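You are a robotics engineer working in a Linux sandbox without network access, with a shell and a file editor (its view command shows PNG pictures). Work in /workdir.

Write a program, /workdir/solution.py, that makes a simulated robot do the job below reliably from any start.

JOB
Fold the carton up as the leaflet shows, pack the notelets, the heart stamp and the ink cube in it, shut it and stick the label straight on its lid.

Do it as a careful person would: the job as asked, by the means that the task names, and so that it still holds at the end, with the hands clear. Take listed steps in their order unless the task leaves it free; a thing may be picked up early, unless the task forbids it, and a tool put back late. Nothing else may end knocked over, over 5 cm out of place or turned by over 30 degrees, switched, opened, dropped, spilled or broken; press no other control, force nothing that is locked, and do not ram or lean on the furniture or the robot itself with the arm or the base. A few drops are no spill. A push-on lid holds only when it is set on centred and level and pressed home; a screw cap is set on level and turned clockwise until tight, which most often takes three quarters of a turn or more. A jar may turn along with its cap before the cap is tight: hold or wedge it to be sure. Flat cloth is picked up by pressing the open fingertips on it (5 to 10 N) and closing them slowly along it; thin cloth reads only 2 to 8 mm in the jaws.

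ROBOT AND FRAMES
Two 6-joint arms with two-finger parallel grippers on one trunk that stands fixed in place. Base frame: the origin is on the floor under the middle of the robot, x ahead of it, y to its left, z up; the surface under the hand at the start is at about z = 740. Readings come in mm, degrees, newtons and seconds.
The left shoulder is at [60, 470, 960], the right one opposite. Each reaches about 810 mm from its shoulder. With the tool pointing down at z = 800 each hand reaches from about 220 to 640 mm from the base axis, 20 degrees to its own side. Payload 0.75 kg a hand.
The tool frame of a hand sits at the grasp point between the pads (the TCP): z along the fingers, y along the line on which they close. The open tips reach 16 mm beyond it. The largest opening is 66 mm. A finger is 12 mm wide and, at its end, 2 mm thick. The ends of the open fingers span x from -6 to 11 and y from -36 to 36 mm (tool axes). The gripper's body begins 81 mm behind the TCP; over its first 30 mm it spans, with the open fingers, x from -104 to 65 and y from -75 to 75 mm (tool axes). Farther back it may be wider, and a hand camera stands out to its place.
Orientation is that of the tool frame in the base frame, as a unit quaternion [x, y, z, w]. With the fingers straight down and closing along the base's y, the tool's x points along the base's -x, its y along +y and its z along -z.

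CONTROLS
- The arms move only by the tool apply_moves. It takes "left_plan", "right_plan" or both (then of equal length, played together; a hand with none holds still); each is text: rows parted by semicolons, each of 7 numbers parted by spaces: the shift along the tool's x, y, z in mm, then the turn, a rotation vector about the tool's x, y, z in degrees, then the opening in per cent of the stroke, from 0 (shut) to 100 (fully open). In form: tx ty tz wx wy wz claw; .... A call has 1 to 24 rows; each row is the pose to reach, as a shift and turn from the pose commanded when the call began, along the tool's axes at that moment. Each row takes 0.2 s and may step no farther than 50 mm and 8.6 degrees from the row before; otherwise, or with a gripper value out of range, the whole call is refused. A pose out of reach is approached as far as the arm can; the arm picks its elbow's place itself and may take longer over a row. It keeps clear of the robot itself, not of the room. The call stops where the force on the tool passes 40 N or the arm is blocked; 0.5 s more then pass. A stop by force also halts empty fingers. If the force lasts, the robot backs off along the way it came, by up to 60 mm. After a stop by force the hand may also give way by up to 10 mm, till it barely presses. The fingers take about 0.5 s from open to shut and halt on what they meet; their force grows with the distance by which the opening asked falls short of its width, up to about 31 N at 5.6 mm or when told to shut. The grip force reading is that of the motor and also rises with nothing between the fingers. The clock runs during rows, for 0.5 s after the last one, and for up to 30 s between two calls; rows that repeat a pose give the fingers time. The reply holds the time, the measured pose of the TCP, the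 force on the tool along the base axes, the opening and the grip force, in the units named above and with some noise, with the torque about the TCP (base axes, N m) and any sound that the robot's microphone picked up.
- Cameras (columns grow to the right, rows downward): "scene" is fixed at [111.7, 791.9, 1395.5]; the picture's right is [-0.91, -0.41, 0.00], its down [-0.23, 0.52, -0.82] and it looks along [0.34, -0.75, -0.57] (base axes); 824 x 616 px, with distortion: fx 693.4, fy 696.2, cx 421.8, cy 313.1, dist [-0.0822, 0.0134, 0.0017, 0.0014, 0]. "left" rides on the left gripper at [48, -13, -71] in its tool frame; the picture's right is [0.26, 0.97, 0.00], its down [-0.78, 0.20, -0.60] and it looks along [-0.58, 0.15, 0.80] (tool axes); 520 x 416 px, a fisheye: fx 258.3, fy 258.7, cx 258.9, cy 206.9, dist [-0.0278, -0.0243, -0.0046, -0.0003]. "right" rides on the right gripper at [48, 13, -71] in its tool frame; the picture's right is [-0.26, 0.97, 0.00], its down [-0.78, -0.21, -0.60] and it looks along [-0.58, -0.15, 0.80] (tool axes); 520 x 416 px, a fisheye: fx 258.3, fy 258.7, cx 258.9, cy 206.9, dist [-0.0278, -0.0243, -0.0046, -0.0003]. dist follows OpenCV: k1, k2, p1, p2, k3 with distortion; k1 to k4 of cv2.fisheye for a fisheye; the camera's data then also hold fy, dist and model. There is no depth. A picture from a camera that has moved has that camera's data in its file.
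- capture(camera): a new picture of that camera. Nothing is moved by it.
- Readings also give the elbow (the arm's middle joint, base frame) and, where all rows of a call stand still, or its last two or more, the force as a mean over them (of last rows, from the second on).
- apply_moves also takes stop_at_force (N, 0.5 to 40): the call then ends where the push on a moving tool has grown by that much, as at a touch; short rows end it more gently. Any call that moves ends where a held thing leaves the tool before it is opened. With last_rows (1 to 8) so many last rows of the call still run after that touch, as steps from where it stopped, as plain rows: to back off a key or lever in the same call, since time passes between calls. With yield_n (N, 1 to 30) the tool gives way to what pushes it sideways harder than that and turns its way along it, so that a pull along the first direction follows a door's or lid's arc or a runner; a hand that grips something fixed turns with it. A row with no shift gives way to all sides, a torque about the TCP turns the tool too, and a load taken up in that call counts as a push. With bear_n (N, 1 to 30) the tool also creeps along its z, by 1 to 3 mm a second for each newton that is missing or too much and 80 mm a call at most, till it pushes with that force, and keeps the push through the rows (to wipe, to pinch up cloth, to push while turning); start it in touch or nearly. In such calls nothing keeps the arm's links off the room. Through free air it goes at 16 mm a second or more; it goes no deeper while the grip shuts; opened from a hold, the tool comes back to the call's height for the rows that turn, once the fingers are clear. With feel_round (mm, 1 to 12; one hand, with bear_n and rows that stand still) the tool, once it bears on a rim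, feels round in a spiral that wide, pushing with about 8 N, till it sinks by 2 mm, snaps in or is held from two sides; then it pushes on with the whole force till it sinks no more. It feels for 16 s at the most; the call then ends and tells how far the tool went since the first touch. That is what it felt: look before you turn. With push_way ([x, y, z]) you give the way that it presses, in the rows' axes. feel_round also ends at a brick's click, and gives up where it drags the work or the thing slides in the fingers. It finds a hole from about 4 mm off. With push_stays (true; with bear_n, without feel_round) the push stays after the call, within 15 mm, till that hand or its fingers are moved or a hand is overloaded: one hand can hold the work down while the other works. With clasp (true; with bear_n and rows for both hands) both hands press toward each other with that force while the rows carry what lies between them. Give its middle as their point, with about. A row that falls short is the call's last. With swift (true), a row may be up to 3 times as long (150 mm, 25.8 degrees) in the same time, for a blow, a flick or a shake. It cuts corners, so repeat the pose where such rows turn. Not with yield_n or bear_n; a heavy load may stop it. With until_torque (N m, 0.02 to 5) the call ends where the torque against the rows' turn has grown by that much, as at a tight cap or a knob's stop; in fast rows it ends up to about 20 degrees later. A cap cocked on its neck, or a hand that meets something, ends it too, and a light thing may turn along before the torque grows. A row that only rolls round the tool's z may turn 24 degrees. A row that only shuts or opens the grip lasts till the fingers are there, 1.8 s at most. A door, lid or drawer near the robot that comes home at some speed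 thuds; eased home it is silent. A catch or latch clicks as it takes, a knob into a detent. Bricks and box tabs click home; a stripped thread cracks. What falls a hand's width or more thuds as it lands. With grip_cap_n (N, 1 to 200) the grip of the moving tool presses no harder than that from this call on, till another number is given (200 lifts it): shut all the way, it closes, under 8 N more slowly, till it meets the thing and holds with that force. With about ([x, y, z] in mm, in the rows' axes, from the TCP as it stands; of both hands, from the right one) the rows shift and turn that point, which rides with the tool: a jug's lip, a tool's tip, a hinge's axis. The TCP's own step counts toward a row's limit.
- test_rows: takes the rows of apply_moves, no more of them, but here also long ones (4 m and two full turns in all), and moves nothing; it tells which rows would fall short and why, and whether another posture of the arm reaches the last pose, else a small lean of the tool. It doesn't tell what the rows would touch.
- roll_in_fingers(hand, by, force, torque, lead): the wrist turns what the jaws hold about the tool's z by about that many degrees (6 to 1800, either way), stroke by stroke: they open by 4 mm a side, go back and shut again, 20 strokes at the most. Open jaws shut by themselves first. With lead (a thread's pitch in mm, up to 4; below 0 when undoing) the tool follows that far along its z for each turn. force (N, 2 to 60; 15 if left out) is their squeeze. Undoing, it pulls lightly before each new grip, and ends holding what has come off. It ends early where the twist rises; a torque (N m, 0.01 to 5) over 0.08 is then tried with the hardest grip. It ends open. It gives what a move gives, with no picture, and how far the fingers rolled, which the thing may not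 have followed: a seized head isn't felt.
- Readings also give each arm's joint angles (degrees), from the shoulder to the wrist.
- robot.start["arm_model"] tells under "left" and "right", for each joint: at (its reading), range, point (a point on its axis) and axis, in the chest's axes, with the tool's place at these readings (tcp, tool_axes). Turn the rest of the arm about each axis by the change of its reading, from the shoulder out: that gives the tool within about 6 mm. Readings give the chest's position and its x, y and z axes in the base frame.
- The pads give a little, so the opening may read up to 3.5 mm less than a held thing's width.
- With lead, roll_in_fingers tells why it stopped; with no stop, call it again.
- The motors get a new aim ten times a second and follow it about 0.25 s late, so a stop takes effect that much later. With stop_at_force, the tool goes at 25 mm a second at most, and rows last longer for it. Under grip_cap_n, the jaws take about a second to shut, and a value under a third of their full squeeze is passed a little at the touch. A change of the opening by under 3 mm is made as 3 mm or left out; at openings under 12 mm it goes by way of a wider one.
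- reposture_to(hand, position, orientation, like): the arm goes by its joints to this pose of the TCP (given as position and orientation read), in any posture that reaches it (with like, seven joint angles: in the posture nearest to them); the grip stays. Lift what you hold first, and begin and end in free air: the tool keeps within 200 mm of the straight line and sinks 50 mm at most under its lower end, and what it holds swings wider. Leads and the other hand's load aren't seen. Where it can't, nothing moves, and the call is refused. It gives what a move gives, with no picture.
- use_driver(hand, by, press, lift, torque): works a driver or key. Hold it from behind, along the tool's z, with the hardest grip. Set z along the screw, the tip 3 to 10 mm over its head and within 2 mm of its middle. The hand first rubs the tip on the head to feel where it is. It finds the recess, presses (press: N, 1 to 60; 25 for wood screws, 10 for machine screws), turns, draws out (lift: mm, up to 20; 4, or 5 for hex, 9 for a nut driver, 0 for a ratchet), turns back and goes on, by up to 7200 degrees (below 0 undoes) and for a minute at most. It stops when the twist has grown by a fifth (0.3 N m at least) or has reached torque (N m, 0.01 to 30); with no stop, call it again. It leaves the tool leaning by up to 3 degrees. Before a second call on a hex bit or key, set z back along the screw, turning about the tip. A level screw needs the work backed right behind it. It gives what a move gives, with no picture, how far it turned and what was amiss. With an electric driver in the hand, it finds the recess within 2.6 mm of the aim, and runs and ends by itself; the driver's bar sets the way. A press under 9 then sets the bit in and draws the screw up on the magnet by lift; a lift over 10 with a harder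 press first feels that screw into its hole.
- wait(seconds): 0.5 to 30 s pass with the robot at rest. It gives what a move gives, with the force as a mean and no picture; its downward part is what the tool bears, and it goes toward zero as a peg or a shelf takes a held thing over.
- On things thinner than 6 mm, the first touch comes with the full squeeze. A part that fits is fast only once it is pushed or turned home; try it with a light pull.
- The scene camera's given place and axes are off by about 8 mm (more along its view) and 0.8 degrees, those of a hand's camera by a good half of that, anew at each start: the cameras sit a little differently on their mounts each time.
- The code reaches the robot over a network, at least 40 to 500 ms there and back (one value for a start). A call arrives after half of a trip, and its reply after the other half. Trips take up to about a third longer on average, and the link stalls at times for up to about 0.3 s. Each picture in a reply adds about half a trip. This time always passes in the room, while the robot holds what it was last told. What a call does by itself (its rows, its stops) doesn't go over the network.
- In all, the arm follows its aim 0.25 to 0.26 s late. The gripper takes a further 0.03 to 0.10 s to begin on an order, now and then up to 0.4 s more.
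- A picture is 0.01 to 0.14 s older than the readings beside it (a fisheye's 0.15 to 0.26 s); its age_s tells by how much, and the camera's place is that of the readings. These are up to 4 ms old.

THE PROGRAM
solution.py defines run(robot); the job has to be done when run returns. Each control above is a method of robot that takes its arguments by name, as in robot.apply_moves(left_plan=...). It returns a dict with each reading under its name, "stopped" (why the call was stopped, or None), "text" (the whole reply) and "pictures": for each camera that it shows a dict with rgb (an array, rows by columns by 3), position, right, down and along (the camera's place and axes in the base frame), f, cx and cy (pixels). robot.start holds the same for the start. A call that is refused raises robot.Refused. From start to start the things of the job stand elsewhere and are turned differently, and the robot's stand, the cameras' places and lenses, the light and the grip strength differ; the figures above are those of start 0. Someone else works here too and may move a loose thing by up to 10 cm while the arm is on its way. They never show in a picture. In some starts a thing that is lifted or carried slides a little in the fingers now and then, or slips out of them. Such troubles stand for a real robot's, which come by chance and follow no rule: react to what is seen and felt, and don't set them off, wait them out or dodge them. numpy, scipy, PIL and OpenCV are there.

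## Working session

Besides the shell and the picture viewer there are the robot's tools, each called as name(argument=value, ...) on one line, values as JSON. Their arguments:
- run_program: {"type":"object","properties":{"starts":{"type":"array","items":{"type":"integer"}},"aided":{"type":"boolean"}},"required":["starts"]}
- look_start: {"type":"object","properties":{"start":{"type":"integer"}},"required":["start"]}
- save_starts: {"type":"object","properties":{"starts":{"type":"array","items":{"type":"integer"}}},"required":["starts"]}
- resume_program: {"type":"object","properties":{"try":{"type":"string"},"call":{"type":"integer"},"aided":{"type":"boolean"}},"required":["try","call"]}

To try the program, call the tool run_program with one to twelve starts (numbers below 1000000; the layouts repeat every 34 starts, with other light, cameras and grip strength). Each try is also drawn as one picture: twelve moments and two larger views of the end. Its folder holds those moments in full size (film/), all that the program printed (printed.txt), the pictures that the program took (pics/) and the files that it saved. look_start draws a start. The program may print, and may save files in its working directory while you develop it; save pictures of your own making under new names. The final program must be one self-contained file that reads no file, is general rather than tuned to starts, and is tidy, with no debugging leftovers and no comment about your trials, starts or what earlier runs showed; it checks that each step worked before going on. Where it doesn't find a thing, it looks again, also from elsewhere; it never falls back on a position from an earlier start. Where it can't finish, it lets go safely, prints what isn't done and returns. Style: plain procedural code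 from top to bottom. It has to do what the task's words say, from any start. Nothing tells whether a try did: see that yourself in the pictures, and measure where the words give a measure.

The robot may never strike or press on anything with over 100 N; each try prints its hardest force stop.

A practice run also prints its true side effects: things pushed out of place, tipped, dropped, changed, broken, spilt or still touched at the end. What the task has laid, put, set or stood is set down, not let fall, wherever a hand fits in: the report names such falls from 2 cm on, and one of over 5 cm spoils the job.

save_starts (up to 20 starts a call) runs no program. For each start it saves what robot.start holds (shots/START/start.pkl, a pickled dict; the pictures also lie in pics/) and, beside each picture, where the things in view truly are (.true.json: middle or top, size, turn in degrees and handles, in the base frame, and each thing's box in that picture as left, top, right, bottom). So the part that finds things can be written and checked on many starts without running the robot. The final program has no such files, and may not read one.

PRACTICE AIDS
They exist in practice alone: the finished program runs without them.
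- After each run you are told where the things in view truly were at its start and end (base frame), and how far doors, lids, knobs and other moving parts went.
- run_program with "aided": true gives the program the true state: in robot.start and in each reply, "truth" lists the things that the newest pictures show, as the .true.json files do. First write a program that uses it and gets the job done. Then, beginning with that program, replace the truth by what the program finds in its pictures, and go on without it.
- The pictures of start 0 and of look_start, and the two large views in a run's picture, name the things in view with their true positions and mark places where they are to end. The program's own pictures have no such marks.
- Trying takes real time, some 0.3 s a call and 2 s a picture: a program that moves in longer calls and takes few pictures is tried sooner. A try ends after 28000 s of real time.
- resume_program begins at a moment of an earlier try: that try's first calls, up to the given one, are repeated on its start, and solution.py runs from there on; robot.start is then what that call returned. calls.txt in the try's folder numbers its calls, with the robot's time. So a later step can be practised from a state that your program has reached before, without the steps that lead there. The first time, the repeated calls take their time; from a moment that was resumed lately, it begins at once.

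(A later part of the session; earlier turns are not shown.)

```bash
cd /workdir/f; cat a.py b.py
```

```text
import re
from functools import lru_cache
from itertools import product

import numpy as np
import cv2
from scipy.optimize import least_squares, minimize
from scipy.spatial import cKDTree
from scipy.spatial.distance import cdist
from scipy.spatial.transform import Rotation as Rot

HANDS = ('left', 'right')
SIDE = {'left': -1, 'right': 1}          # the sign of u on each hand's side of the carton
OTHER = {'left': 'right', 'right': 'left'}
JOINTS = [0, 1, 3, 4, 5, 6]
UPPER_ARM, FOREARM, HAND, ELBOW = 305.9, 300.0, 200.0, 11.2   # three lengths, and the elbow's reading when it is straight
TABLE = 740.0
CARD = 1.5
DOWN = np.diag([-1.0, 1.0, -1.0])
TIP = np.array([2.7, 0.0, 16.5])         # middle of the shut fingertips, tool axes
STICK = np.array([0.12, 0.72, 0.46, 0.16, 0.20, 0.19])   # degrees that a joint trails its command
SAG = np.array([0.0, 1.05, 0.48, -0.07, 0.0, 0.0])       # degrees that it hangs below its command
STIFF = np.array([43.0, 265.0, 227.0, 78.0, 37.0, 10.4])  # N m per radian
S = {}


class Failed(Exception):
    pass


# ---------------------------------------------------------------- geometry

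def unit(v):
    v = np.asarray(v, float)
    return v / np.linalg.norm(v)


def rot(axis, deg):
    if isinstance(axis, str):
        axis = np.eye(3)['xyz'.index(axis)]
    return cv2.Rodrigues(unit(axis) * np.radians(deg))[0]


def from_vec(deg):
    return cv2.Rodrigues(np.radians(np.asarray(deg, float)))[0]


def to_vec(R):
    return Rot.from_matrix(R).as_rotvec(degrees=True)


def axes(z, y):
    """Tool axes with the fingers along z that close as nearly along y as they can."""
    z = unit(z)
    x = unit(np.cross(y, z))
    return np.column_stack([x, np.cross(z, x), z])


# ---------------------------------------------------------------- the arms

def forward(h, q, jacobian=False):
    m = S['model'][h]
    R, t, points, ways = np.eye(3), np.zeros(3), [], []
    for point, axis, turn in zip(m['point'], m['axis'], np.radians(q - m['at'])):
        points.append(R @ point + t)
        ways.append(R @ axis)
        r = cv2.Rodrigues(axis * turn)[0]
        t = t + R @ (point - r @ point)
        R = R @ r
    p = R @ m['tcp'] + t
    if jacobian:
        return p, R @ m['axes'], np.vstack([np.cross(ways, p - np.array(points)).T, 100 * np.array(ways).T]), points
    return p, R @ m['axes']


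def inverse(h, p, R, q):
    """Joint angles near q for a pose, and by how much they miss it."""
    q = np.array(q, float)
    for _ in range(40):
        p0, R0, J, _ = forward(h, q, True)
        miss = np.r_[p - p0, 100 * np.radians(to_vec(R @ R0.T))]
        if np.linalg.norm(miss) < 0.01:
            break
        step = np.linalg.solve(J.T @ J + np.eye(6), J.T @ miss)
        q += np.degrees(step) * 0.4 / max(0.4, abs(step).max())
    return q, np.linalg.norm(miss)


def next_joints(h, p, R, q):
    """Like inverse, for the next row of a path: near a straight wrist the forearm rolls little and the hand leans a bit instead."""
    start, q = q, np.array(q, float)
    for _ in range(25):
        p0, R0, J, _ = forward(h, q, True)
        J[:3] += np.cross(J[3:].T / 100, R0 @ TIP).T
        drag = 40 * max(0, 1 - abs(q[4] - S['offset'][h][4]) / 20)
        J = np.vstack([J, np.eye(6)[3] * drag])
        miss = np.r_[p - p0 + (R - R0) @ TIP, 100 * np.radians(to_vec(R @ R0.T)), drag * np.radians(start[3] - q[3])]
        step = np.linalg.solve(J.T @ J + np.eye(6), J.T @ miss)
        q += np.degrees(step) * 0.4 / max(0.4, abs(step).max())
        if abs(step).max() < 1e-5:
            break
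    return q, max(np.linalg.norm(miss[:3]), np.linalg.norm(miss[3:6]) / 14)


def margin(h, q):
    limits = S['model'][h]['range']
    return np.minimum(q - limits[:, 0], limits[:, 1] - q).min(-1)


def postures(h, p, R):
    """The joint angles of the usual posture for any array of poses, and the degrees (or millimetres of reach) to spare."""
    x, y, z = np.moveaxis(p - HAND * R[..., 2] - S['model'][h]['point'][1], -1, 0)
    heading, out = np.arctan2(y, x), np.hypot(x, y)
    span = np.hypot(out, z)
    upper = np.arctan2(z, out) + np.arccos(np.clip((span ** 2 + UPPER_ARM ** 2 - FOREARM ** 2) / (2 * UPPER_ARM * span), -1, 1))
    fore = np.arctan2(z - UPPER_ARM * np.sin(upper), out - UPPER_ARM * np.cos(upper))
    along = np.stack([np.cos(fore) * np.cos(heading), np.cos(fore) * np.sin(heading), np.sin(fore)], -1)
    across = np.stack([-np.sin(heading), np.cos(heading), 0 * heading], -1)
    W = np.stack([along, across, np.cross(across, along)], -2) @ R
    roll, bend, spin = np.arctan2(W[..., 1, 2], W[..., 2, 2]), np.arccos(np.clip(W[..., 0, 2], -1, 1)), np.arctan2(W[..., 0, 1], -W[..., 0, 0])
    q = np.degrees(np.stack([SIDE[h] * heading, -upper, upper - fore, SIDE[h] * roll, bend, SIDE[h] * spin], -1))
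    q += np.array([0, 90 - ELBOW, ELBOW, 0, 0, 0]) - S['offset'][h]
    return q, np.minimum(margin(h, q), UPPER_ARM + FOREARM - 3 - span)


def read_pose(h):
    r = S['reply']
    return np.array(r[h + '_position'], float), Rot.from_quat(r[h + '_orientation']).as_matrix()


def read_joints(h):
    return inverse(h, *read_pose(h), np.array(S['reply'][h + '_joint angles'])[JOINTS])[0]


def opening(h):
    return S['reply'][h + '_width']


def wait(seconds):
    S['reply'] = S['robot'].wait(seconds=seconds)


def now(h):
    """Where the tool truly is."""
    return forward(h, read_joints(h) + S['offset'][h])


def begin(robot):
    S.update(robot=robot, reply=robot.start, model={}, offset={}, mount={}, command={}, joints={}, lead={}, trim={}, grip={},
             adrift=set(HANDS), clicked=False, load={}, holds={}, packed=[],
             place=np.array([350.0, 0.0, -90.0]), angles=dict.fromkeys(NAMES[1:], 0.0), unsure={},
             things={'stand': box((-20, 0, 633), 0, (400, 2000, 400))})
    S['given mount'] = {}
    chest = np.array(robot.start['chest position'])
    for h in HANDS:
        m = robot.start['arm_model'][h]
        S['model'][h] = dict(at=np.array(m['at'])[JOINTS], range=np.array(m['range'])[JOINTS],
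                             point=np.array(m['point'])[JOINTS] + chest, axis=[unit(m['axis'][j]) for j in JOINTS],
                             tcp=m['tcp'] + chest, axes=Rot.from_matrix(np.transpose(m['tool_axes'])).as_matrix())
        p, R = read_pose(h)
        c, Rc = given_pose(robot.start['pictures'][h])
        S['mount'][h] = S['given mount'][h] = (R.T @ (c - p), R.T @ Rc)
        S['offset'][h] = np.zeros(6)
        S['command'][h] = (p, R)
        S['joints'][h] = read_joints(h)
        S['lead'][h] = np.zeros(6)
        S['trim'][h] = np.zeros(6)
        S['grip'][h] = 100.0


def aim(h):
    """The true pose that the hand was last sent to."""
    return forward(h, S['joints'][h] + S['offset'][h])


def restate(h):
    """Give a hand its commanded pose anew: after a stop the robot counts from where the hand is."""
    p, R = S['command'][h]
    S['reply'] = S['robot'].reposture_to(hand=h, position=list(p), orientation=list(Rot.from_matrix(R).as_quat()),
                                         like=S['reply'][h + '_joint angles'])
    S['adrift'].discard(h)
    if S['reply']['stopped']:
        S['adrift'].update(HANDS)


def send(rows, **options):
    """Play rows of commanded poses (p, R, grip), for one hand or both."""
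    while all(rows.values()):
        fine = {h: [S['command'][h] + (S['grip'][h],)] for h in rows}
        for row in zip(*rows.values()):
            count = max(len(between(fine[h][-1], pose, 49, 8.4, np.zeros(3))) for h, pose in zip(rows, row))
            for h, pose in zip(rows, row):
                fine[h] += between(fine[h][-1], pose, 49, 8.4, np.zeros(3), count)
        plans = {h + '_plan': '; '.join(' '.join('%.3f' % v for v in np.r_[R0.T @ (p - p0), to_vec(R0.T @ R), g]) for p, R, g in poses[:24])
                 for h, ((p0, R0, _), *poses) in fine.items()}
        S['reply'] = reply = S['robot'].apply_moves(**plans, **options)
        S['clicked'] |= 'click' in str(reply.get('heard'))
        stop = reply['stopped']
        done = int(re.search(r'row (\d+)', stop)[1]) if stop and 'row' in stop else 24
        for h, poses in fine.items():
            p, R, S['grip'][h] = poses[:done + 1][-1]
            S['command'][h], rows[h] = (p, R), poses[done + 1:]
        if stop and 'left the tool' in stop:
            # Card that springs from between the fingers is no reason to end.
            S['adrift'].update(HANDS)
            for h in HANDS * 3:
                if h in S['adrift']:
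                    restate(h)
        elif stop or any('out of reach' in key for key in reply):
            for h in HANDS:
                S['joints'][h], S['lead'][h] = read_joints(h), np.zeros(6)
                S['command'][h] = forward(h, S['joints'][h] - SAG)
            S['adrift'].update(HANDS)
            raise Failed(stop or 'a pose was out of reach')


def strain(h, q, force, point=TIP):
    """How far the joints' commands must lie ahead for a point of the tool to push with this force."""
    _, R, J, _ = forward(h, q + S['offset'][h], True)
    return np.degrees(J.T @ np.r_[force, np.cross(R @ point, force) / 100] / 1000 / STIFF)


def press(h, force, point=TIP, shares=(1,)):
    """Stay where the hand is and push with this force."""
    q = S['joints'][h] = read_joints(h)
    S['lead'][h] = np.zeros(6)
    send({h: [forward(h, q - SAG + strain(h, q, share * np.array(force, float), point)) + (S['grip'][h],) for share in shares]})


def follow(paths, rest=1, push={}, **options):
    """Take the hands through true poses (p, R, grip), one to a row, leading each joint by its friction."""
    rows, ends = {}, {}
    count = max(map(len, paths.values())) + rest
    for h, path in paths.items():
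        q, lead, rows[h] = S['joints'][h], S['lead'][h], []
        for p, R, g in path:
            new, miss = next_joints(h, p, R, q + S['offset'][h])
            new -= S['offset'][h]
            if miss > 1 or margin(h, new) < 1.2:
                raise Failed('the %s hand does not reach %s %s' % (h, np.round(p), np.round(new)))
            lead = np.clip(lead + 4 * (new - q), -STICK, STICK)
            q = new
            rows[h].append(forward(h, q + lead - SAG + S['trim'][h] + (strain(h, q, *push[h]) if h in push else 0)) + (g,))
        rows[h] += rows[h][-1:] * (count - len(path))
        ends[h] = q, lead
    for h in ends:
        S['joints'][h], S['lead'][h] = ends[h]
    send(rows, **options)


def between(a, b, step=25.0, turn=6.0, point=TIP, least=1):
    """Poses from a (left out) to b, with the given point of the tool on a straight line."""
    start, end = a[0] + a[1] @ point, b[0] + b[1] @ point
    w = to_vec(a[1].T @ b[1])
    n = int(max(least, np.ceil(np.linalg.norm(end - start) / step), np.ceil(np.linalg.norm(w) / turn)))
    path = []
    for t in np.arange(1, n + 1) / n:
        R = a[1] @ from_vec(w * t)
        path.append((start + t * (end - start) - R @ point, R, b[2]))
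    return path


def route(h, poses, step=25.0, turn=6.0):
    """Rows through the poses (p, R) or (p, R, grip), from where the hand was last sent."""
    path, last = [], aim(h) + (S['grip'][h],)
    for pose in poses:
        pose = (np.asarray(pose[0], float), pose[1], pose[2] if len(pose) > 2 else last[2])
        path += between(last, pose, step, turn)
        last = pose
    return path


def go(h, *poses, step=25.0, turn=6.0, **options):
    follow({h: route(h, poses, step, turn)}, **options)


def settle(h, within=0.8, tries=4):
    """In free air, nudge the joints until the fingertips are where they were sent."""
    for _ in range(tries):
        (p, R), (p0, R0) = aim(h), now(h)
        if np.linalg.norm(p + R @ TIP - p0 - R0 @ TIP) < within:
            break
        miss = S['joints'][h] - read_joints(h)
        lead = S['lead'][h].copy()
        for j in np.flatnonzero(abs(miss) > 0.04):
            if lead[j] * np.sign(miss[j]) < 0.9 * STICK[j]:
                lead[j] = np.sign(miss[j]) * STICK[j]
                S['trim'][h][j] *= 0.5
            else:
                S['trim'][h][j] += 0.8 * miss[j]
        S['lead'][h] = lead
        send({h: [forward(h, S['joints'][h] + lead - SAG + S['trim'][h]) + (S['grip'][h],)] * 2})


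# ---------------------------------------------------------------- the carton's panels

def mirrored(half):
    return half + [(-u, v) for u, v in half[::-1] if u]


# name: (parent, a point of its crease, the way from the crease to its free end, outline), all on the flat blank
PANELS = {
    'base': (None, (0, 0), (1, 0), mirrored([(75.7, -46), (75.7, 46)])),
    'front': ('base', (0, -46), (0, -1), mirrored([(0, -86), (6, -88), (10.5, -92), (12, -95.5), (73.4, -95.5), (73.4, -46)])),
    'back': ('base', (0, 46), (0, 1), mirrored([(73.4, 46), (73.4, 96)])),
    'lid': ('back', (0, 96), (0, 1), mirrored([(67.5, 96), (67.5, 185.5)])),
    'tuck': ('lid', (0, 185.5), (0, 1), mirrored([(63, 185.5), (63, 208), (60, 219), (53, 226), (43, 229)])),
}
for hand, s in SIDE.items():
    for part, parent, u, corners in [
            ('front ear', 'front', 73.4, [(73.4, -93.5), (92, -93.5), (114.5, -79), (114.5, -53), (111, -49), (73.4, -49)]),
            ('back ear', 'back', 73.4, [(73.4, 49), (111, 49), (114.5, 53), (114.5, 79), (92, 93.5), (73.4, 93.5)]),
            ('outer', 'base', 75.7, [(75.7, -46.5), (125.7, -46.5), (125.7, 46.5), (75.7, 46.5)]),
            ('top', hand + ' outer', 125.7, [(125.7, -44), (130.6, -43.3), (130.6, 43.3), (125.7, 44)]),
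            ('inner', hand + ' top', 130.6, [(130.6, -43.3), (179, -41), (179, 41), (130.6, 43.3)]),
            ('wing', 'lid', 67.5, [(67.5, 98), (76, 99), (90, 107), (100, 118), (107, 130), (109.5, 140), (109.5, 164), (67.5, 180)])]:
        PANELS[hand + ' ' + part] = (parent, (s * u, 0), (s, 0), [(s * a, b) for a, b in corners[::s]])


def fold(angles):
    """For each panel, the turn and shift that take it from the flat blank to its place in the carton's frame."""
    poses = {None: (np.eye(3), np.zeros(3))}
    for name, (parent, point, way, _) in PANELS.items():
        R, t = poses[parent]
        r = rot([way[1], -way[0], 0], angles.get(name, 0.0))
        c = np.array([point[0], point[1], CARD / 2])
        poses[name] = (R @ r, t + R @ (c - r @ c))
    return poses


def spread(corners, step=5.0):
    corners = np.array(corners, 'float32')
    low, high = corners.min(0), corners.max(0)
    grid = np.stack(np.meshgrid(*[np.linspace(a, b, int((b - a) / step) + 2) for a, b in zip(low, high)]), -1).reshape(-1, 2)
    inside = [cv2.pointPolygonTest(corners, tuple(p), True) > -0.3 for p in grid.tolist()]
    return np.c_[grid[inside], np.full(sum(inside), CARD / 2)]


SKIN = {name: spread(panel[3]) for name, panel in PANELS.items()}


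@lru_cache(None)
def hand_balls(h, width):
    """Balls (x, y, z, radius) in the tool's axes that fill the hand."""
    balls = []
    for side in (-1, 1):
        for s in (2, 7, 13, 20, 28, 37, 47, 58, 70, 84):
            r, wide = 1.2 + 0.15 * s, s if s < 80 else 45
            for x in np.linspace(-2.5 - 0.22 * wide + r, 8 + 0.3 * wide - r, 3):
                balls.append((x, side * (width / 2 + r), 16.5 - s, r))
        balls += [(x, side * y, -97, 16) for x in (-14, 14) for y in (12, 36, 60)]
    balls += [(0, 0, z, 32) for z in (-112, -140, -170, -200)]
    balls += [(54, 14 * SIDE[h], -78, 11), (-50, 0, -127, 18), (-82, 0, -122, 28)]
    return np.array(balls)


# ---------------------------------------------------------------- moving through free air

def box(centre, yaw, size, slope=0):
    return np.array(centre, float), rot('z', yaw) @ rot('x', slope), np.array(size) / 2


def box_gap(points, centre, R, half):
    beyond = abs((points - centre) @ R) - half
    return np.linalg.norm(np.maximum(beyond, 0), axis=-1) + np.minimum(beyond.max(-1), 0)


def clearance(points):
    """How far points are from the nearest of the things round the carton; below zero inside one."""
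    return np.min([box_gap(points, *thing) for thing in S['things'].values()], 0)


def hand_at(h, pose):
    balls = hand_balls(h, round(pose[2] * 0.66))
    return np.c_[balls[:, :3] @ pose[1].T + pose[0], balls[:, 3]]


def body(h, q, grip):
    """Balls that fill the hand, what it carries and the forearm, in the base frame."""
    p, R, _, joints = forward(h, q + S['offset'][h], True)
    arm = [np.r_[joints[4] + (joints[2] - joints[4]) * k, 36] for k in np.linspace(0, 1, 8)]
    load = [np.r_[p + R @ [0, 0, 30 if S['load'][h][0] == 'label' else 6], 34]] if h in S['load'] else []
    return np.vstack([hand_at(h, (p, R, grip))] + arm + load)


def carton_points():
    origin, M = frame(S['place'])
    return np.vstack([SKIN[name] @ R.T + t for name, (R, t) in fold(S['angles']).items() if name]) @ M.T + origin


def apart(h, balls):
    """How far a hand's balls are from the other arm."""
    others = body(OTHER[h], S['joints'][OTHER[h]], S['grip'][OTHER[h]])
    return (cdist(balls[:, :3], others[:, :3]) - balls[:, 3:] - others[:, 3]).min()


def room(h, q, grip, tree):
    """How far the hand in this posture is from the nearest thing; the tree holds the carton's points."""
    balls = body(h, q, grip)
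    gaps = [tree.query(balls[:, :3])[0], clearance(balls[:, :3]), balls[:, 2] - TABLE]
    return min((np.min(gaps, 0) - balls[:, 3]).min(), apart(h, balls))


def posture(h, p, R):
    q, spare = postures(h, p, R)
    return q if spare > 1.5 else None


def is_free(h, pose, least=15):
    q = posture(h, *pose[:2])
    return q is not None and room(h, q, pose[2], cKDTree(carton_points())) > least


def swing(h, stops):
    """Joint angles, one set to a row, through the given ones."""
    rows = []
    for a, b in zip(stops, stops[1:]):
        (p0, R0), (p1, R1) = forward(h, a), forward(h, b)
        n = int(max(abs(b - a).max() / 7.5, np.linalg.norm(p1 - p0) / 42, np.linalg.norm(to_vec(R0.T @ R1)) / 7.5)) + 1
        rows += [a + (b - a) * t for t in np.arange(1, n + 1) / n]
    return rows


def travel(h, pose):
    """Take a hand to a pose by the shortest of several ways that keeps clear of things."""
    start, goal = S['joints'][h], posture(h, *pose[:2])
    if goal is None:
        raise Failed('the %s hand does not reach %s' % (h, np.round(pose[0])))
    grip = S['grip'][h] if h in S['load'] else pose[2]
    if OTHER[h] not in S['holds'] and apart(h, body(h, goal, grip)) < 10:
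        stand_aside(OTHER[h])
    tree = cKDTree(carton_points())
    vias = []
    for q in (start, goal):
        p, R = forward(h, q + S['offset'][h])
        shifts = [[0, 0, 45], [0, 0, 100], [0, 0, 160], -50 * R[:, 2], [-25, -SIDE[h] * 70, 60], [-50, -SIDE[h] * 110, 130]]
        vias.append([[]] + [[v] for v in (posture(h, p + shift, R) for shift in shifts) if v is not None and v[4] > min(25, q[4] - 3)])
    ways = sorted((swing(h, [start] + a + b + [goal]) for a in vias[0] for b in vias[1]), key=len)
    first, last = room(h, start, S['grip'][h], tree), room(h, goal, grip, tree)
    best = (-np.inf, None)
    for way in ways:
        spare = np.inf
        for i, q in enumerate(way):
            wanted = min(18, first + 3 * i, last + 3 * (len(way) - 1 - i))
            spare = min(spare, room(h, q, grip if i > 1 else S['grip'][h], tree) - wanted)
            if spare <= best[0]:
                break
        else:
            best = (spare, way)
        if best[0] > -2:
            break
    if best[0] < -4 or last < 4: print('   TRAVEL', h, 'spare %.0f first %.0f last %.0f' % (best[0], first, last))
    follow({h: [forward(h, q + S['offset'][h]) + (grip if i else S['grip'][h],) for i, q in enumerate(best[1] + [goal])]}, rest=0)
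    (p, R), (p0, R0) = aim(h), now(h)
    if h in S['adrift'] or np.linalg.norm(p + R @ TIP - p0 - R0 @ TIP) > 25:
        restate(h)


# ---------------------------------------------------------------- poses at the carton

def frame(place):
    """Origin and axes of the carton (u to the right, v to the lid, z up) from x, y and yaw."""
    return np.array([place[0], place[1], TABLE]), rot('z', place[2])


def tilt(du, dv, az):
    """Tool axes in the carton's frame: the hand leans du degrees toward +u and dv toward +v; its camera is on the side az."""
    z = unit([-np.tan(np.radians(du)), -np.tan(np.radians(dv)), -1])
    return axes(z, np.cross(z, [np.cos(np.radians(az)), np.sin(np.radians(az)), 0]))


def own(h):
    """The direction of a hand's own side in the carton's frame, in degrees."""
    return 90 - 90 * SIDE[h]


def at(u, v, z, R, grip=None, point=TIP):
    """The pose that puts a point of the tool at (u, v, z) of the carton's frame, with the axes R of that frame."""
    origin, M = frame(S['place'])
    return (origin + M @ [u, v, z] - M @ R @ point, M @ R) + (() if grip is None else (grip,))


def over(x, y, z, R):
    """The pose with the open fingertips z above a spot of the table, with axes R as for a carton that lies straight."""
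    R = rot('z', -90) @ R
    return np.array([x, y, TABLE + z]) - R @ TIP, R, 100


def pad(R, way, width):
    """The tip of the finger that lies toward this way, in the tool's axes."""
    return TIP + [0, np.sign(R[:, 1] @ way) * width / 2, 0]


def finger_at(u, v, z, R, way, width):
    return at(u, v, z, R, width / 0.66, pad(R, way, width))


def back(pose, distance, up=0):
    """A pose drawn back along its fingers, and raised."""
    return (pose[0] - distance * pose[1][:, 2] + [0, 0, up],) + pose[1:]


def opened(pose, width):
    return pose[:2] + (width / 0.66,)


def local(h, point=TIP):
    """Where a point of the tool is in the carton's frame."""
    (origin, M), (p, R) = frame(S['place']), now(h)
    return M.T @ (p + R @ point - origin)


def sweep(pose, who, marks, step):
    """The poses pose(who, mark) for marks in small steps on from the first of the given ones."""
    marks, path = np.array(marks, float), []
    for a, b in zip(marks, marks[1:]):
        n = int(np.linalg.norm(b - a) / step) + 1
        path += [pose(who, a + (b - a) * t) for t in np.arange(1, n + 1) / n]
    return path
```

```bash
cd /workdir/f; cat c.py d.py
```

```text
# ---------------------------------------------------------------- cameras

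def given_pose(pic):
    return np.array(pic['position'], float), Rot.from_matrix(np.transpose([pic['right'], pic['down'], pic['along']])).as_matrix()


def project(pic, points, pose=None):
    """Pixels of base-frame points in a hand camera's fisheye picture."""
    c, R = pose or pic['pose']
    X, k = (points - c) @ R, pic['dist']
    r = np.hypot(X[..., 0], X[..., 1]) + 1e-9
    t = np.minimum(np.arctan2(r, X[..., 2]), 1.35)
    s = t * (1 + t ** 2 * (k[0] + t ** 2 * (k[1] + t ** 2 * (k[2] + t ** 2 * k[3])))) / r
    return np.stack([pic['f'] * X[..., 0] * s + pic['cx'], pic['fy'] * X[..., 1] * s + pic['cy']], -1)


def on_level(pic, pixels, z):
    """The points at height z that these pixels show."""
    d = (np.asarray(pixels, float) - [pic['cx'], pic['cy']]) / [pic['f'], pic['fy']]
    r, k = np.linalg.norm(d, axis=-1, keepdims=True) + 1e-9, pic['dist']
    angles = np.linspace(0, 1.35, 200)
    t = np.interp(r, angles * np.polyval([k[3], k[2], k[1], k[0], 1], angles ** 2), angles)
    c, R = pic['pose']
    rays = np.concatenate([d / r * np.sin(t), np.cos(t)], -1) @ R.T
    return c + rays * (z - c[2]) / np.minimum(rays[..., 2:], -0.05)


def sample(image, pixels, outside=0):
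    pixels = pixels.astype('float32')
    return cv2.remap(image, pixels[..., 0], pixels[..., 1], cv2.INTER_LINEAR, borderValue=outside)


def camera_pose(h, q, offset=None, mount=None):
    p, R = forward(h, q + (S['offset'][h] if offset is None else offset))
    c, Rc = mount or S['mount'][h]
    return p + R @ c, R @ Rc


def look(h):
    """A picture from a hand, once it has come to rest."""
    wait(0.5)
    pic = dict(S['robot'].capture(camera=h)['pictures'][h], hand=h)
    c, Rc = given_pose(pic)
    c0, R0 = S['given mount'][h]
    R = Rc @ R0.T
    pic['q'] = inverse(h, c - R @ c0, R, S['joints'][h])[0]
    pic['pose'] = camera_pose(h, pic['q'])
    pic['hands'] = np.vstack([body(k, read_joints(k), opening(k) / 0.66) for k in HANDS])
    return shade(pic)


def shade(pic):
    """Add to a picture how pink and how light each pixel is, where it shows card, and where the hands hide the view."""
    r, g, b = cv2.split(cv2.GaussianBlur(pic['rgb'].astype('float32'), (0, 0), 0.7))
    total = r + g + b + 30
    pic['pink'], pic['light'] = (b + 0.35 * r - 1.35 * g) / total, np.log(total)
    wood = (g - b > 0.03 * total) & (total > 220)
    level, bright = (np.median(pic['pink'][wood]), np.median(total[wood])) if wood.sum() > 2000 else (-0.05, 450)
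    near = np.zeros(total.shape, 'uint8')
    X = (pic['hands'][:, :3] - pic['pose'][0]) @ pic['pose'][1]
    for pixel, point, radius in zip(project(pic, pic['hands'][:, :3]), X, pic['hands'][:, 3]):
        if point[2] > 0.3 * np.linalg.norm(point):
            cv2.circle(near, tuple(pixel.astype(int).tolist()), int(pic['f'] * (radius + 7) / np.linalg.norm(point)), 1, -1)
    dark = (total < 0.58 * bright) & ((near > 0) & (r - g < 0.13 * total) | (r - np.minimum(g, b) < 0.05 * total)) | (total < 0.17 * bright)
    dark = cv2.morphologyEx(cv2.medianBlur(dark.astype('uint8'), 5), cv2.MORPH_OPEN, np.ones((5, 5)))
    pic['hidden'] = cv2.dilate(dark, np.ones((3, 3))).astype('float32')
    pic['card'] = ((pic['pink'] > level + 0.055) & (r - g > np.where(r > 248, 8, 0.025 * total))).astype('float32')
    pic['small'] = [cv2.resize(m, None, fx=0.25, fy=0.25, interpolation=cv2.INTER_AREA) for m in (pic['card'] * (1 - pic['hidden']), 1 - pic['hidden'])]
    return pic


# ---------------------------------------------------------------- following the carton in pictures

def line_points(corners, step):
    """Points along the sides of an outline, and the way that each side runs."""
    points, ways = [], []
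    corners = np.array(corners, float)
    for a, b in zip(corners, np.roll(corners, -1, 0)):
        length = np.linalg.norm(b - a)
        n = int(round(length / step))
        points += [a + t * (b - a) for t in (np.arange(n) + 0.5) / max(n, 1)]
        ways += [(b - a) / length] * n
    return np.array(points), np.array(ways)


def edge_table():
    """For points on all edges of the flat blank: the place, the edge's way, the panel, and whether it is that panel's crease."""
    rows = []
    for i, name in enumerate(NAMES):
        for point, way in zip(*line_points(PANELS[name][3], 5)):
            creases = [n for n in NAMES[1:] if name in (n, PANELS[n][0]) and abs((point - PANELS[n][1]) @ PANELS[n][2]) < 0.1
                       and cv2.pointPolygonTest(np.float32(PANELS[n][3]), tuple(point), True) > -0.1]
            if creases in ([], [name]):
                rows.append([*point, CARD / 2, *way, 0, i, len(creases)])
    rows = np.array(rows)
    return rows[:, :3], rows[:, 3:6], rows[:, 6].astype(int), rows[:, 7] > 0


def panel_map():
    """The number of the panel, from 1, at each half millimetre of the flat blank."""
    image = np.zeros((1000, 1000), 'uint8')
    for i, name in enumerate(NAMES):
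        cv2.fillPoly(image, [np.round(2 * np.array(PANELS[name][3]) + 500).astype('int32')], i + 1)
    return image


def carried_by(hinge, name):
    return name is not None and (name == hinge or carried_by(hinge, PANELS[name][0]))


NAMES = list(PANELS)
EDGE_POINT, EDGE_WAY, EDGE_PANEL, EDGE_CREASE = edge_table()
PANEL_MAP = panel_map()
CARRIES = np.array([[carried_by(hinge, name) for name in NAMES] for hinge in NAMES])
RINGS = [np.array([(*(a + t * (b - a)), CARD / 2) for a, b in zip(c, np.roll(c, -1, 0)) for t in np.arange(0, 1, 30 / (np.linalg.norm(b - a) + 1))])
         for c in (np.array(panel[3], float) for panel in PANELS.values())]


def placed(place, angles):
    """The turns and shifts that take each panel from the flat blank to the base frame."""
    origin, M = frame(place)
    turns, shifts = zip(*map(fold(angles).get, NAMES))
    return M @ np.array(turns), np.array(shifts) @ M.T + origin


def cast(eye, points, turns, shifts):
    """For the rays from the eye through the points: how far before each point a panel is met (-inf if none is)."""
    start = np.einsum('pi,pij->pj', eye - shifts, turns)[:, None]
    ways = (points - eye) @ turns
    t = (CARD / 2 - start[..., 2]) / (ways[..., 2] + 1e-9)
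    spot = np.clip(2 * (start[..., :2] + t[..., None] * ways[..., :2]) + 500.5, 0, 999).astype(int)
    met = (PANEL_MAP[spot[..., 1], spot[..., 0]] == np.arange(1, len(NAMES) + 1)[:, None]) & (t > 0)
    return np.where(met, 1 - t, -np.inf).max(0) * np.linalg.norm(points - eye, axis=1)


def find_edges(pic, place, angles, reach, panels, rim_only=False):
    """Search across each visible edge of these panels: its number, point, pixel, normal, the edge found (pixels off) and its strength."""
    turns, shifts = placed(place, angles)
    bent = np.array([abs(angles.get(name, 0)) > 30 for name in NAMES])
    index = np.flatnonzero(panels[EDGE_PANEL] & (bent[EDGE_PANEL] | ~EDGE_CREASE))
    eye, panel = pic['pose'][0], EDGE_PANEL[index]
    points = np.einsum('nij,nj->ni', turns[panel], EDGE_POINT[index]) + shifts[panel]
    ways = np.einsum('nij,nj->ni', turns[panel], EDGE_WAY[index])
    across = np.cross(points - eye, ways)
    slant = np.linalg.norm(across, axis=1, keepdims=True)
    across *= 3 / slant
    seen = (cast(eye, points, turns, shifts) < 2) & (slant[:, 0] > 0.3 * np.linalg.norm(points - eye, axis=1))
    side = np.isfinite(cast(eye, points - across, turns, shifts)) * 1.0 - np.isfinite(cast(eye, points + across, turns, shifts))
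    pixels = project(pic, points)
    normals = (project(pic, points + ways) - pixels)[:, ::-1] * [1, -1]
    normals *= np.sign(((project(pic, points + across) - pixels) * normals).sum(1, keepdims=True)) / (np.linalg.norm(normals, axis=1, keepdims=True) + 1e-9)
    s = np.arange(-reach - 3, reach + 3.1, 0.5)
    line = pixels[:, None] + s[:, None] * normals[:, None]
    hidden = cv2.dilate(sample(pic['hidden'], line, 1), np.ones((1, 11)))[:, 6:-6] > 0.2
    fall, step = [cv2.filter2D(sample(pic[key], line), -1, np.r_[np.ones(4), 0, -np.ones(4)][None] / 4)[:, 6:-6] for key in ('pink', 'light')]
    within = cv2.blur(sample(pic['card'], line), (13, 1))[:, 6:-6] > 0.6
    strength = np.where(side[:, None] != 0, side[:, None] * fall / 0.05, within * abs(step) / 0.14) * ~hidden
    best = (np.tanh(strength / 2) * (1 - 0.4 * (s[6:-6] / reach) ** 2)).argmax(1)
    before, peak, after = [strength[np.arange(len(best)), np.clip(best + k, 0, len(s) - 13)] for k in (-1, 0, 1)]
    off = s[6:-6][best] + 0.5 * np.clip((after - before) / (2 * abs(2 * peak - before - after) + 1e-6), -1, 1)
    keep = seen & ~hidden[:, hidden.shape[1] // 2] & ((side != 0) | (not rim_only))
    return [v[keep] for v in (index, points, pixels, normals, off, np.clip(peak, 0, 1))]


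def overlap(pic, place, angles):
    """How well the carton's outline covers the card in a picture, from 0 to 1."""
    card, valid = pic['small']
    drawn, printed = np.zeros((2,) + card.shape, 'uint8')
    for name, ring, R, t in zip(NAMES, RINGS, *placed(place, angles)):
        corners = [np.round(4 * project(pic, ring @ R.T + t) - 6).astype('int32')]
        cv2.fillPoly(drawn, corners, 1, shift=4)
        if name == 'lid' and (pic['pose'][0] - t) @ R[:, 2] < 0:
            cv2.fillPoly(printed, corners, 1, shift=4)
    card, valid = card * (1 - printed), valid * (1 - printed)
    both = (drawn * card).sum()
    return both / ((drawn * valid).sum() + card.sum() - both + 1)


def search_place(pic, angles, near=None):
    """Find the carton anywhere in a picture; returns its place and how well it fits."""
    count, labels, stats, _ = cv2.connectedComponentsWithStats((pic['small'][0] > 0.5).astype('uint8'))
    if count < 2:
        return None, 0
    spots = on_level(pic, np.argwhere(labels == 1 + stats[1:, 4].argmax())[:, ::-1] * 4 + 1.5, TABLE + 10)[:, :2]
    middle = np.vstack([SKIN[name] @ R.T + t for name, R, t in zip(NAMES, *placed((0, 0, 0), angles))]).mean(0)
    yaws = np.arange(-180, 180, 30) if near is None else near[2] + np.arange(-50, 51, 25)
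    guesses = [np.r_[np.median(spots, 0) - (rot('z', yaw) @ middle)[:2], yaw] for yaw in yaws]
    guesses += [] if near is None else [near]
    fits = [minimize(lambda x: -overlap(pic, x, angles), g, method='Nelder-Mead',
                     options=dict(initial_simplex=g + np.vstack([np.zeros(3), np.diag([25, 25, 10])]), xatol=1.5, fatol=1, maxfev=70)) for g in guesses]
    best = min(fits, key=lambda fit: fit.fun)
    return best.x, -best.fun


def fit_carton(pics, place, angles, panels, reaches, loose=()):
    """Move the place and the hinges' angles until the edges of these panels lie on those in the pictures."""
    x0 = np.r_[place, [angles.get(name, 0.0) for name in NAMES[1:]]]
    x = x0.copy()
    doubt = np.r_[20, 20, 10, [10 if name in loose else 2 if abs(angles.get(name, 0)) > 3 else 0.7 for name in NAMES[1:]]]
    for reach in reaches:
        angles = dict(zip(NAMES[1:], x[3:]))
        turns, shifts = placed(x[:3], angles)
        pivots = np.array([R @ [*PANELS[name][1], CARD / 2] + t for name, R, t in zip(NAMES, turns, shifts)])
        spins = np.array([R @ [PANELS[name][2][1], -PANELS[name][2][0], 0] for name, R in zip(NAMES, turns)])
        spins[0] = 0, 0, 1
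        found = []
        for pic in pics:
            index, points, pixels, normals, off, strength = find_edges(pic, x[:3], angles, reach, panels)
            slope = np.stack([((project(pic, points + d) - pixels) * normals).sum(1) for d in np.eye(3)], 1)
            turn = (np.cross(spins[:, None], points - pivots[:, None]) * slope).sum(2) * CARRIES[:, EDGE_PANEL[index]]
            found.append(np.c_[slope[:, :2], np.radians(turn.T), off, strength])
        found = np.vstack(found)
        J, off, strength = found[:, :-2], found[:, -2], found[:, -1]
        move = np.zeros(len(x))
        for _ in range(5):
            weight = 0.25 * (strength > 0.4) * strength / (1 + ((off - J @ move) / max(1, reach / 3)) ** 2)
            move = np.linalg.solve(J.T * weight @ J + np.diag(doubt ** -2.0), J.T * weight @ off + (x0 - x) / doubt ** 2)
        x += move
    good = (strength > 0.5) & (abs(off) < 2)
    return x[:3], dict(zip(NAMES[1:], x[3:])), good.sum() / max(len(good), 60)


def scan_hinge(pics, place, angles, hinge, low, high):
    """The angle of one hinge, within limits, at which its panels fit the pictures best."""
    def merit(angle):
        trial = {**angles, hinge: angle}
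        edges = sum((find_edges(pic, place, trial, 1.5, CARRIES[NAMES.index(hinge)])[5] - 0.7).sum() for pic in pics)
        return edges + 150 * sum(overlap(pic, place, trial) for pic in pics) - abs(angle - angles.get(hinge, 0)) / 15
    return max(np.arange(low, high + 1, 2.5), key=merit)


def track(pics, place, angles, open_hinges):
    """The carton's place and angles from pictures; open_hinges gives limits for the angles that are not known well."""
    firm = ~CARRIES[[NAMES.index(name) for name in open_hinges]].any(0)
    place, angles, _ = fit_carton(pics, place, angles, firm, (12, 8, 4))
    for name, (low, high) in open_hinges.items():
        angles[name] = scan_hinge(pics, place, angles, name, low, high)
    return fit_carton(pics, place, angles, np.ones(len(NAMES), bool), (7, 5, 3, 3), open_hinges)


def fit_rim(pic, place):
    """Fit the camera's pose to the flat blank's rim and keep the edges found with the picture; True if it fits."""
    origin, M = frame(place)
    for reach in (20, 14, 8, 4, 3):
        _, points, pixels, normals, off, strength = find_edges(pic, place, {}, reach, np.ones(len(NAMES), bool), rim_only=True)
        points, pixels, normals = [v[strength > 0.6] for v in (points + [0, 0, 0.45], pixels + off[:, None] * normals, normals)]
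        if len(points) < 70:
            return False
        c, R = pic['pose']

        def misses(x):
            return np.r_[((project(pic, points, (c + x[:3], from_vec(x[3:] / 2) @ R)) - pixels) * normals).sum(1), x * reach * 0.01]
        fit = least_squares(misses, np.zeros(6), loss='cauchy', f_scale=max(0.5, reach / 5))
        pic['pose'] = c + fit.x[:3], from_vec(fit.x[3:] / 2) @ R
    pic['rim'] = ((points - origin) @ M, pixels, normals)
    return np.median(abs(fit.fun[:-6])) < 0.7 and overlap(pic, place, {}) > 0.5


def calibrate(groups):
    """Fit the joints' offsets and the cameras' mounts to groups (place, pictures) of the flat blank; returns the last place and the misfit."""
    def unpack(x, h):
        c, R = S['given mount'][h]
        x = x[12 * HANDS.index(h):]
        return x[:6], (c + x[6:9], from_vec(x[9:12]) @ R)

    def misses(x):
        out = [x[:24] * np.tile([0.5] * 6 + [0.25] * 3 + [2.0] * 3, 2)]
        for place, (_, pics) in zip(x[24:].reshape(-1, 3), groups):
            origin, M = frame(place)
            for pic in pics:
                local, pixels, normals = pic['rim']
                pose = camera_pose(pic['hand'], pic['q'], *unpack(x, pic['hand']))
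                out.append(0.5 * ((project(pic, local @ M.T + origin, pose) - pixels) * normals).sum(1))
        return out
    x = least_squares(lambda x: np.concatenate(misses(x)), np.concatenate([np.zeros(24)] + [place for place, _ in groups]), loss='soft_l1').x
    for h in HANDS:
        S['offset'][h], S['mount'][h] = unpack(x, h)
    return x[-3:], max(2 * np.median(abs(pixels)) for pixels in misses(x)[1:])


# ---------------------------------------------------------------- finding the other things

def rectangle(u, v, width, depth):
    return np.array([(-1, -1), (1, -1), (1, 1), (-1, 1)]) * [width / 2, depth / 2] + [u, v]


def heart(v, width):
    t = np.linspace(0, 2 * np.pi, 40)
    return np.c_[16 * np.sin(t) ** 3, 13 * np.cos(t) - 5 * np.cos(2 * t) - 2 * np.cos(3 * t) - np.cos(4 * t) + 2.5] * width / 32 + [0, v]


WHITE, MAT = (235, 235, 232), (100, 118, 120)
SIZE = {'notelets': (36, 56, 18), 'heart stamp': (30, 30, 22), 'ink cube': (34, 34, 19), 'label': (48, 70, 0.5)}
BOARD, FEEDER = (140, 300, 6), (120, 118, 75)
# How each thing looks from above, with a little of what lies round it: colours and outlines, painted in order.
TOPS = {
    'notelets': [(MAT, rectangle(0, 0, 41, 61)), (WHITE, rectangle(0, 0, 36, 56)), ((55, 130, 70), rectangle(0, 0, 36, 22)),
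                 ((120, 170, 130), rectangle(0, 0, 29, 4))],
    'heart stamp': [((130, 120, 100), rectangle(0, 0, 34, 34)), ((235, 200, 145), rectangle(0, 0, 30, 30)), ((35, 32, 30), heart(0, 19))],
    'ink cube': [((80, 85, 100), rectangle(0, 0, 38, 38)), ((100, 60, 145), rectangle(0, 0, 34, 34)), (WHITE, rectangle(0, 0, 29, 29)),
                 ((200, 190, 215), rectangle(0, 5.5, 18, 7)), ((195, 180, 210), rectangle(0, -5, 16, 5))],
    'label': [((70, 75, 88), rectangle(0, 18, 54, 40)), (WHITE, rectangle(0, 0, 48, 70)), ((200, 130, 145), rectangle(0, 0, 42.5, 64.5)),
              (WHITE, rectangle(0, 0, 39.5, 61.5)), ((185, 55, 75), heart(-14.5, 17)), ((205, 150, 160), rectangle(0, 19, 21, 6)),
              ((205, 145, 155), rectangle(0, 6.5, 31, 5))],
}
TOPS['peeled label'] = TOPS['label'][1:]


def paint(shapes, scale, yaw=0):
    """An image (rows along y, columns along x) of turned shapes round its middle, and how much of each pixel they cover."""
    half = int(max(np.linalg.norm(corners, axis=1).max() for _, corners in shapes) / scale) + 1
    image = np.zeros((8 * half + 4, 8 * half + 4, 4), 'float32')
    for colour, corners in shapes:
        turned = corners @ rot('z', yaw)[:2, :2].T * 4 / scale + 4 * half + 1.5
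        cv2.fillPoly(image, [np.round(8 * turned).astype('int32')], (*np.resize(colour, 3).tolist(), 1), shift=3)
    image = cv2.resize(image, None, fx=0.25, fy=0.25, interpolation=cv2.INTER_AREA)
    return image[..., :3] / np.maximum(image[..., 3:], 1e-6), image[..., 3]


def level_grid(low, high, scale, z):
    x, y = np.meshgrid(np.arange(low[0], high[0], scale), np.arange(low[1], high[1], scale))
    return np.dstack([x, y, 0 * x + z])


def vivid(rgb):
    """Colours with their hue made stronger."""
    rgb = np.float32(rgb)
    return 2.5 * rgb - 1.5 * rgb.mean(-1, keepdims=True)


def fit_top(pic, name, guess):
    """Refine the middle of a thing's top and its yaw (x, y, z, yaw) at the height z; returns them and the likeness, up to 1."""
    colours, cover = paint(TOPS[name], 1)
    flat = np.argwhere(cover > 0.9)[:, ::-1] - len(cover) // 2
    wanted = vivid(colours[cover > 0.9])
    wanted = unit((wanted - wanted.mean()).ravel())
    image, eye = vivid(cv2.GaussianBlur(pic['rgb'], (0, 0), 0.6)), pic['pose'][0]

    def middle(x):
        return eye + (np.r_[x[:2], guess[2]] - eye) * (1 - x[2] / (eye[2] - guess[2]))

    def unlike(x):
        seen = sample(image, project(pic, np.c_[flat, 0 * flat[:, 0]] @ rot('z', x[3]).T + middle(x))[None]).ravel()
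        return -wanted @ unit(seen - seen.mean() + 1e-6) + 0.01 * (x[2] / 6) ** 2
    start = np.r_[guess[:2], 0, guess[3]]
    fit = minimize(unlike, start, method='Nelder-Mead',
                   options=dict(initial_simplex=start + np.vstack([np.zeros(4), np.diag([2, 2, 3, 6])]), xatol=0.1, fatol=1, maxfev=160))
    return np.r_[fit.x[:2], guess[2], fit.x[3]], -fit.fun


def find_top(pic, name, z, low, high):
    """Look for a thing with its top near height z between two corners; returns (x, y, z, yaw) and the likeness."""
    grid = level_grid(low, high, 2.5, z)
    view = vivid(sample(cv2.GaussianBlur(pic['rgb'], (0, 0), 0.8), project(pic, grid)))
    scores, yaws = [], np.arange(0, 360, 15)
    for yaw in yaws:
        colours, cover = paint(TOPS[name], 2.5, yaw)
        pattern = (vivid(colours) - vivid(colours)[cover > 0.5].mean()) * cover[..., None]
        total, square = [cv2.filter2D(view_power.mean(2), -1, cover) for view_power in (view, view ** 2)]
        match = sum(cv2.filter2D(view[..., k], -1, pattern[..., k]) for k in range(3)) - pattern.sum() * total / cover.sum()
        scores.append(match / np.sqrt(np.maximum(square - total ** 2 / cover.sum(), 0) + 400 * cover.sum()))
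    best, turn, fits = np.max(scores, 0), np.argmax(scores, 0), []
    for _ in range(3):
        spot = np.unravel_index(best.argmax(), best.shape)
        fits.append(fit_top(pic, name, np.r_[grid[spot], yaws[turn[spot]]]))
        best[np.linalg.norm(grid - grid[spot], axis=2) < 20] = -np.inf
    return max(fits, key=lambda fit: fit[1])


def find_shape(grid, evidence, shapes, yaws):
    """The x, y and yaw at which weighted shapes gather the most evidence from a map of the table."""
    best = (-np.inf, None)
    for yaw in yaws:
        weights, cover = paint(shapes, 5, yaw)
        pattern = weights[..., 0] * cover
        score = cv2.filter2D(np.float32(evidence), -1, pattern, borderType=cv2.BORDER_CONSTANT)
        if score.max() > best[0]:
            best = score.max(), np.r_[grid[np.unravel_index(score.argmax(), score.shape)][:2], yaw]
    return best[1]


def map_table(pics):
    """Note where the parts board, the leaflet and the table's front edge are."""
    grid = level_grid((100, -750), (950, 700), 5, TABLE + 3)
    sums, weights = np.zeros((3,) + grid.shape[:2]), 0.02
    for pic in pics:
        pixels = project(pic, grid)
        r, g, b = np.moveaxis(np.float32(sample(pic['rgb'], pixels)), 2, 0)
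        total, eye = r + g + b + 30, pic['pose'][0]
        weight = (sample(pic['hidden'], pixels, 1) < 0.1) * ((eye[2] - TABLE) / np.linalg.norm(grid - eye, axis=2)) ** 2
        wood = (r - b > 0.07 * total) & (g - b > 0.03 * total) & (weight > 0.3)
        warm = (r - b) / total
        bright, usual = (np.median(total[wood]), np.median(warm[wood])) if wood.any() else (450, 0.13)
        board = (warm < usual - 0.08) & (g + b - 2 * r > -0.04 * total) & (total < bright) & (total > 0.55 * bright)
        white = (abs(warm) < 0.06) & (abs(r - g) < 0.035 * total) & (total > 0.95 * bright)
        sums += weight * np.array([2 * board - 1, 2 * white - 1, np.clip(np.log(total / bright), -0.6, 0)])
        weights = weights + weight
    board, white, light = sums / weights
    board = find_shape(grid, board, [(-1, rectangle(0, 0, BOARD[0] + 50, BOARD[1] + 50)), (1, rectangle(0, 0, *BOARD[:2]))], np.arange(0, 180, 3))
    foot = find_shape(grid, white, [(-1, rectangle(0, -7, 500, 66)), (1, rectangle(0, 13, 420, 26))], np.arange(-130, -49, 2))
    edge = find_shape(grid, light * (grid[..., 0] < 450), [(-1, rectangle(0, -8, 700, 16)), (1, rectangle(0, 8, 700, 16))], [-90])
    S['things']['board'] = box((*board[:2], TABLE - 20), board[2], np.add(BOARD, (0, 0, 46)))
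    S['things']['leaflet'] = box(np.r_[foot[:2], TABLE] + rot('z', foot[2]) @ rot('x', 54) @ [0, 150, -27], foot[2], (430, 360, 60), 54)
    S['table edge'] = edge[0]


def spot_thing(pic, name, low=(150, -750), high=(850, 700)):
    """Look in a picture for the label or a thing to pack, between two corners, and note where it is; False if it is not there."""
    size = SIZE[name]
    spot, likeness = find_top(pic, name, TABLE + (FEEDER if name == 'label' else BOARD)[2] + size[2], low, high)
    if likeness < 0.72:
        return False
    if name == 'label':
        S['things']['feeder'] = box(np.r_[spot[:2], TABLE + FEEDER[2] / 2] + rot('z', spot[3]) @ [0, 48, 0], spot[3], FEEDER)
    elif box_gap(np.r_[spot[:2], TABLE], *S['things']['board']) > 0:
        spot[:3] = on_level(pic, project(pic, spot[:3]), TABLE + size[2])
    S['things'][name] = box(spot[:3] - [0, 0, size[2] / 2], spot[3], size)
    return True


def spot_again(h, name):
    """Look for a thing round where it was; returns how far it has moved."""
    before = S['things'][name][0]
    if not spot_thing(look(h), name, before[:2] - 140, before[:2] + 140):
        del S['things'][name]
        raise Failed('the %s is not where it was' % name)
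    return np.linalg.norm(S['things'][name][0] - before)


def search(name, pics=()):
    """Find a thing in these pictures, or else from one new view after another."""
    h = 'left' if name == 'label' else 'right'
    if any(spot_thing(pic, name) for pic in pics if pic['hand'] == h):
        return
    for x, y in [(380, 330), (380, 160), (520, 260), (520, 440), (320, 480), (400, 0)]:
        pose = over(x, -SIDE[h] * y, 200, tilt(0, -10, -90))
        if is_free(h, pose):
            travel(h, pose)
            if spot_thing(look(h), name):
                return
    raise Failed('the %s is nowhere to be seen' % name)
```

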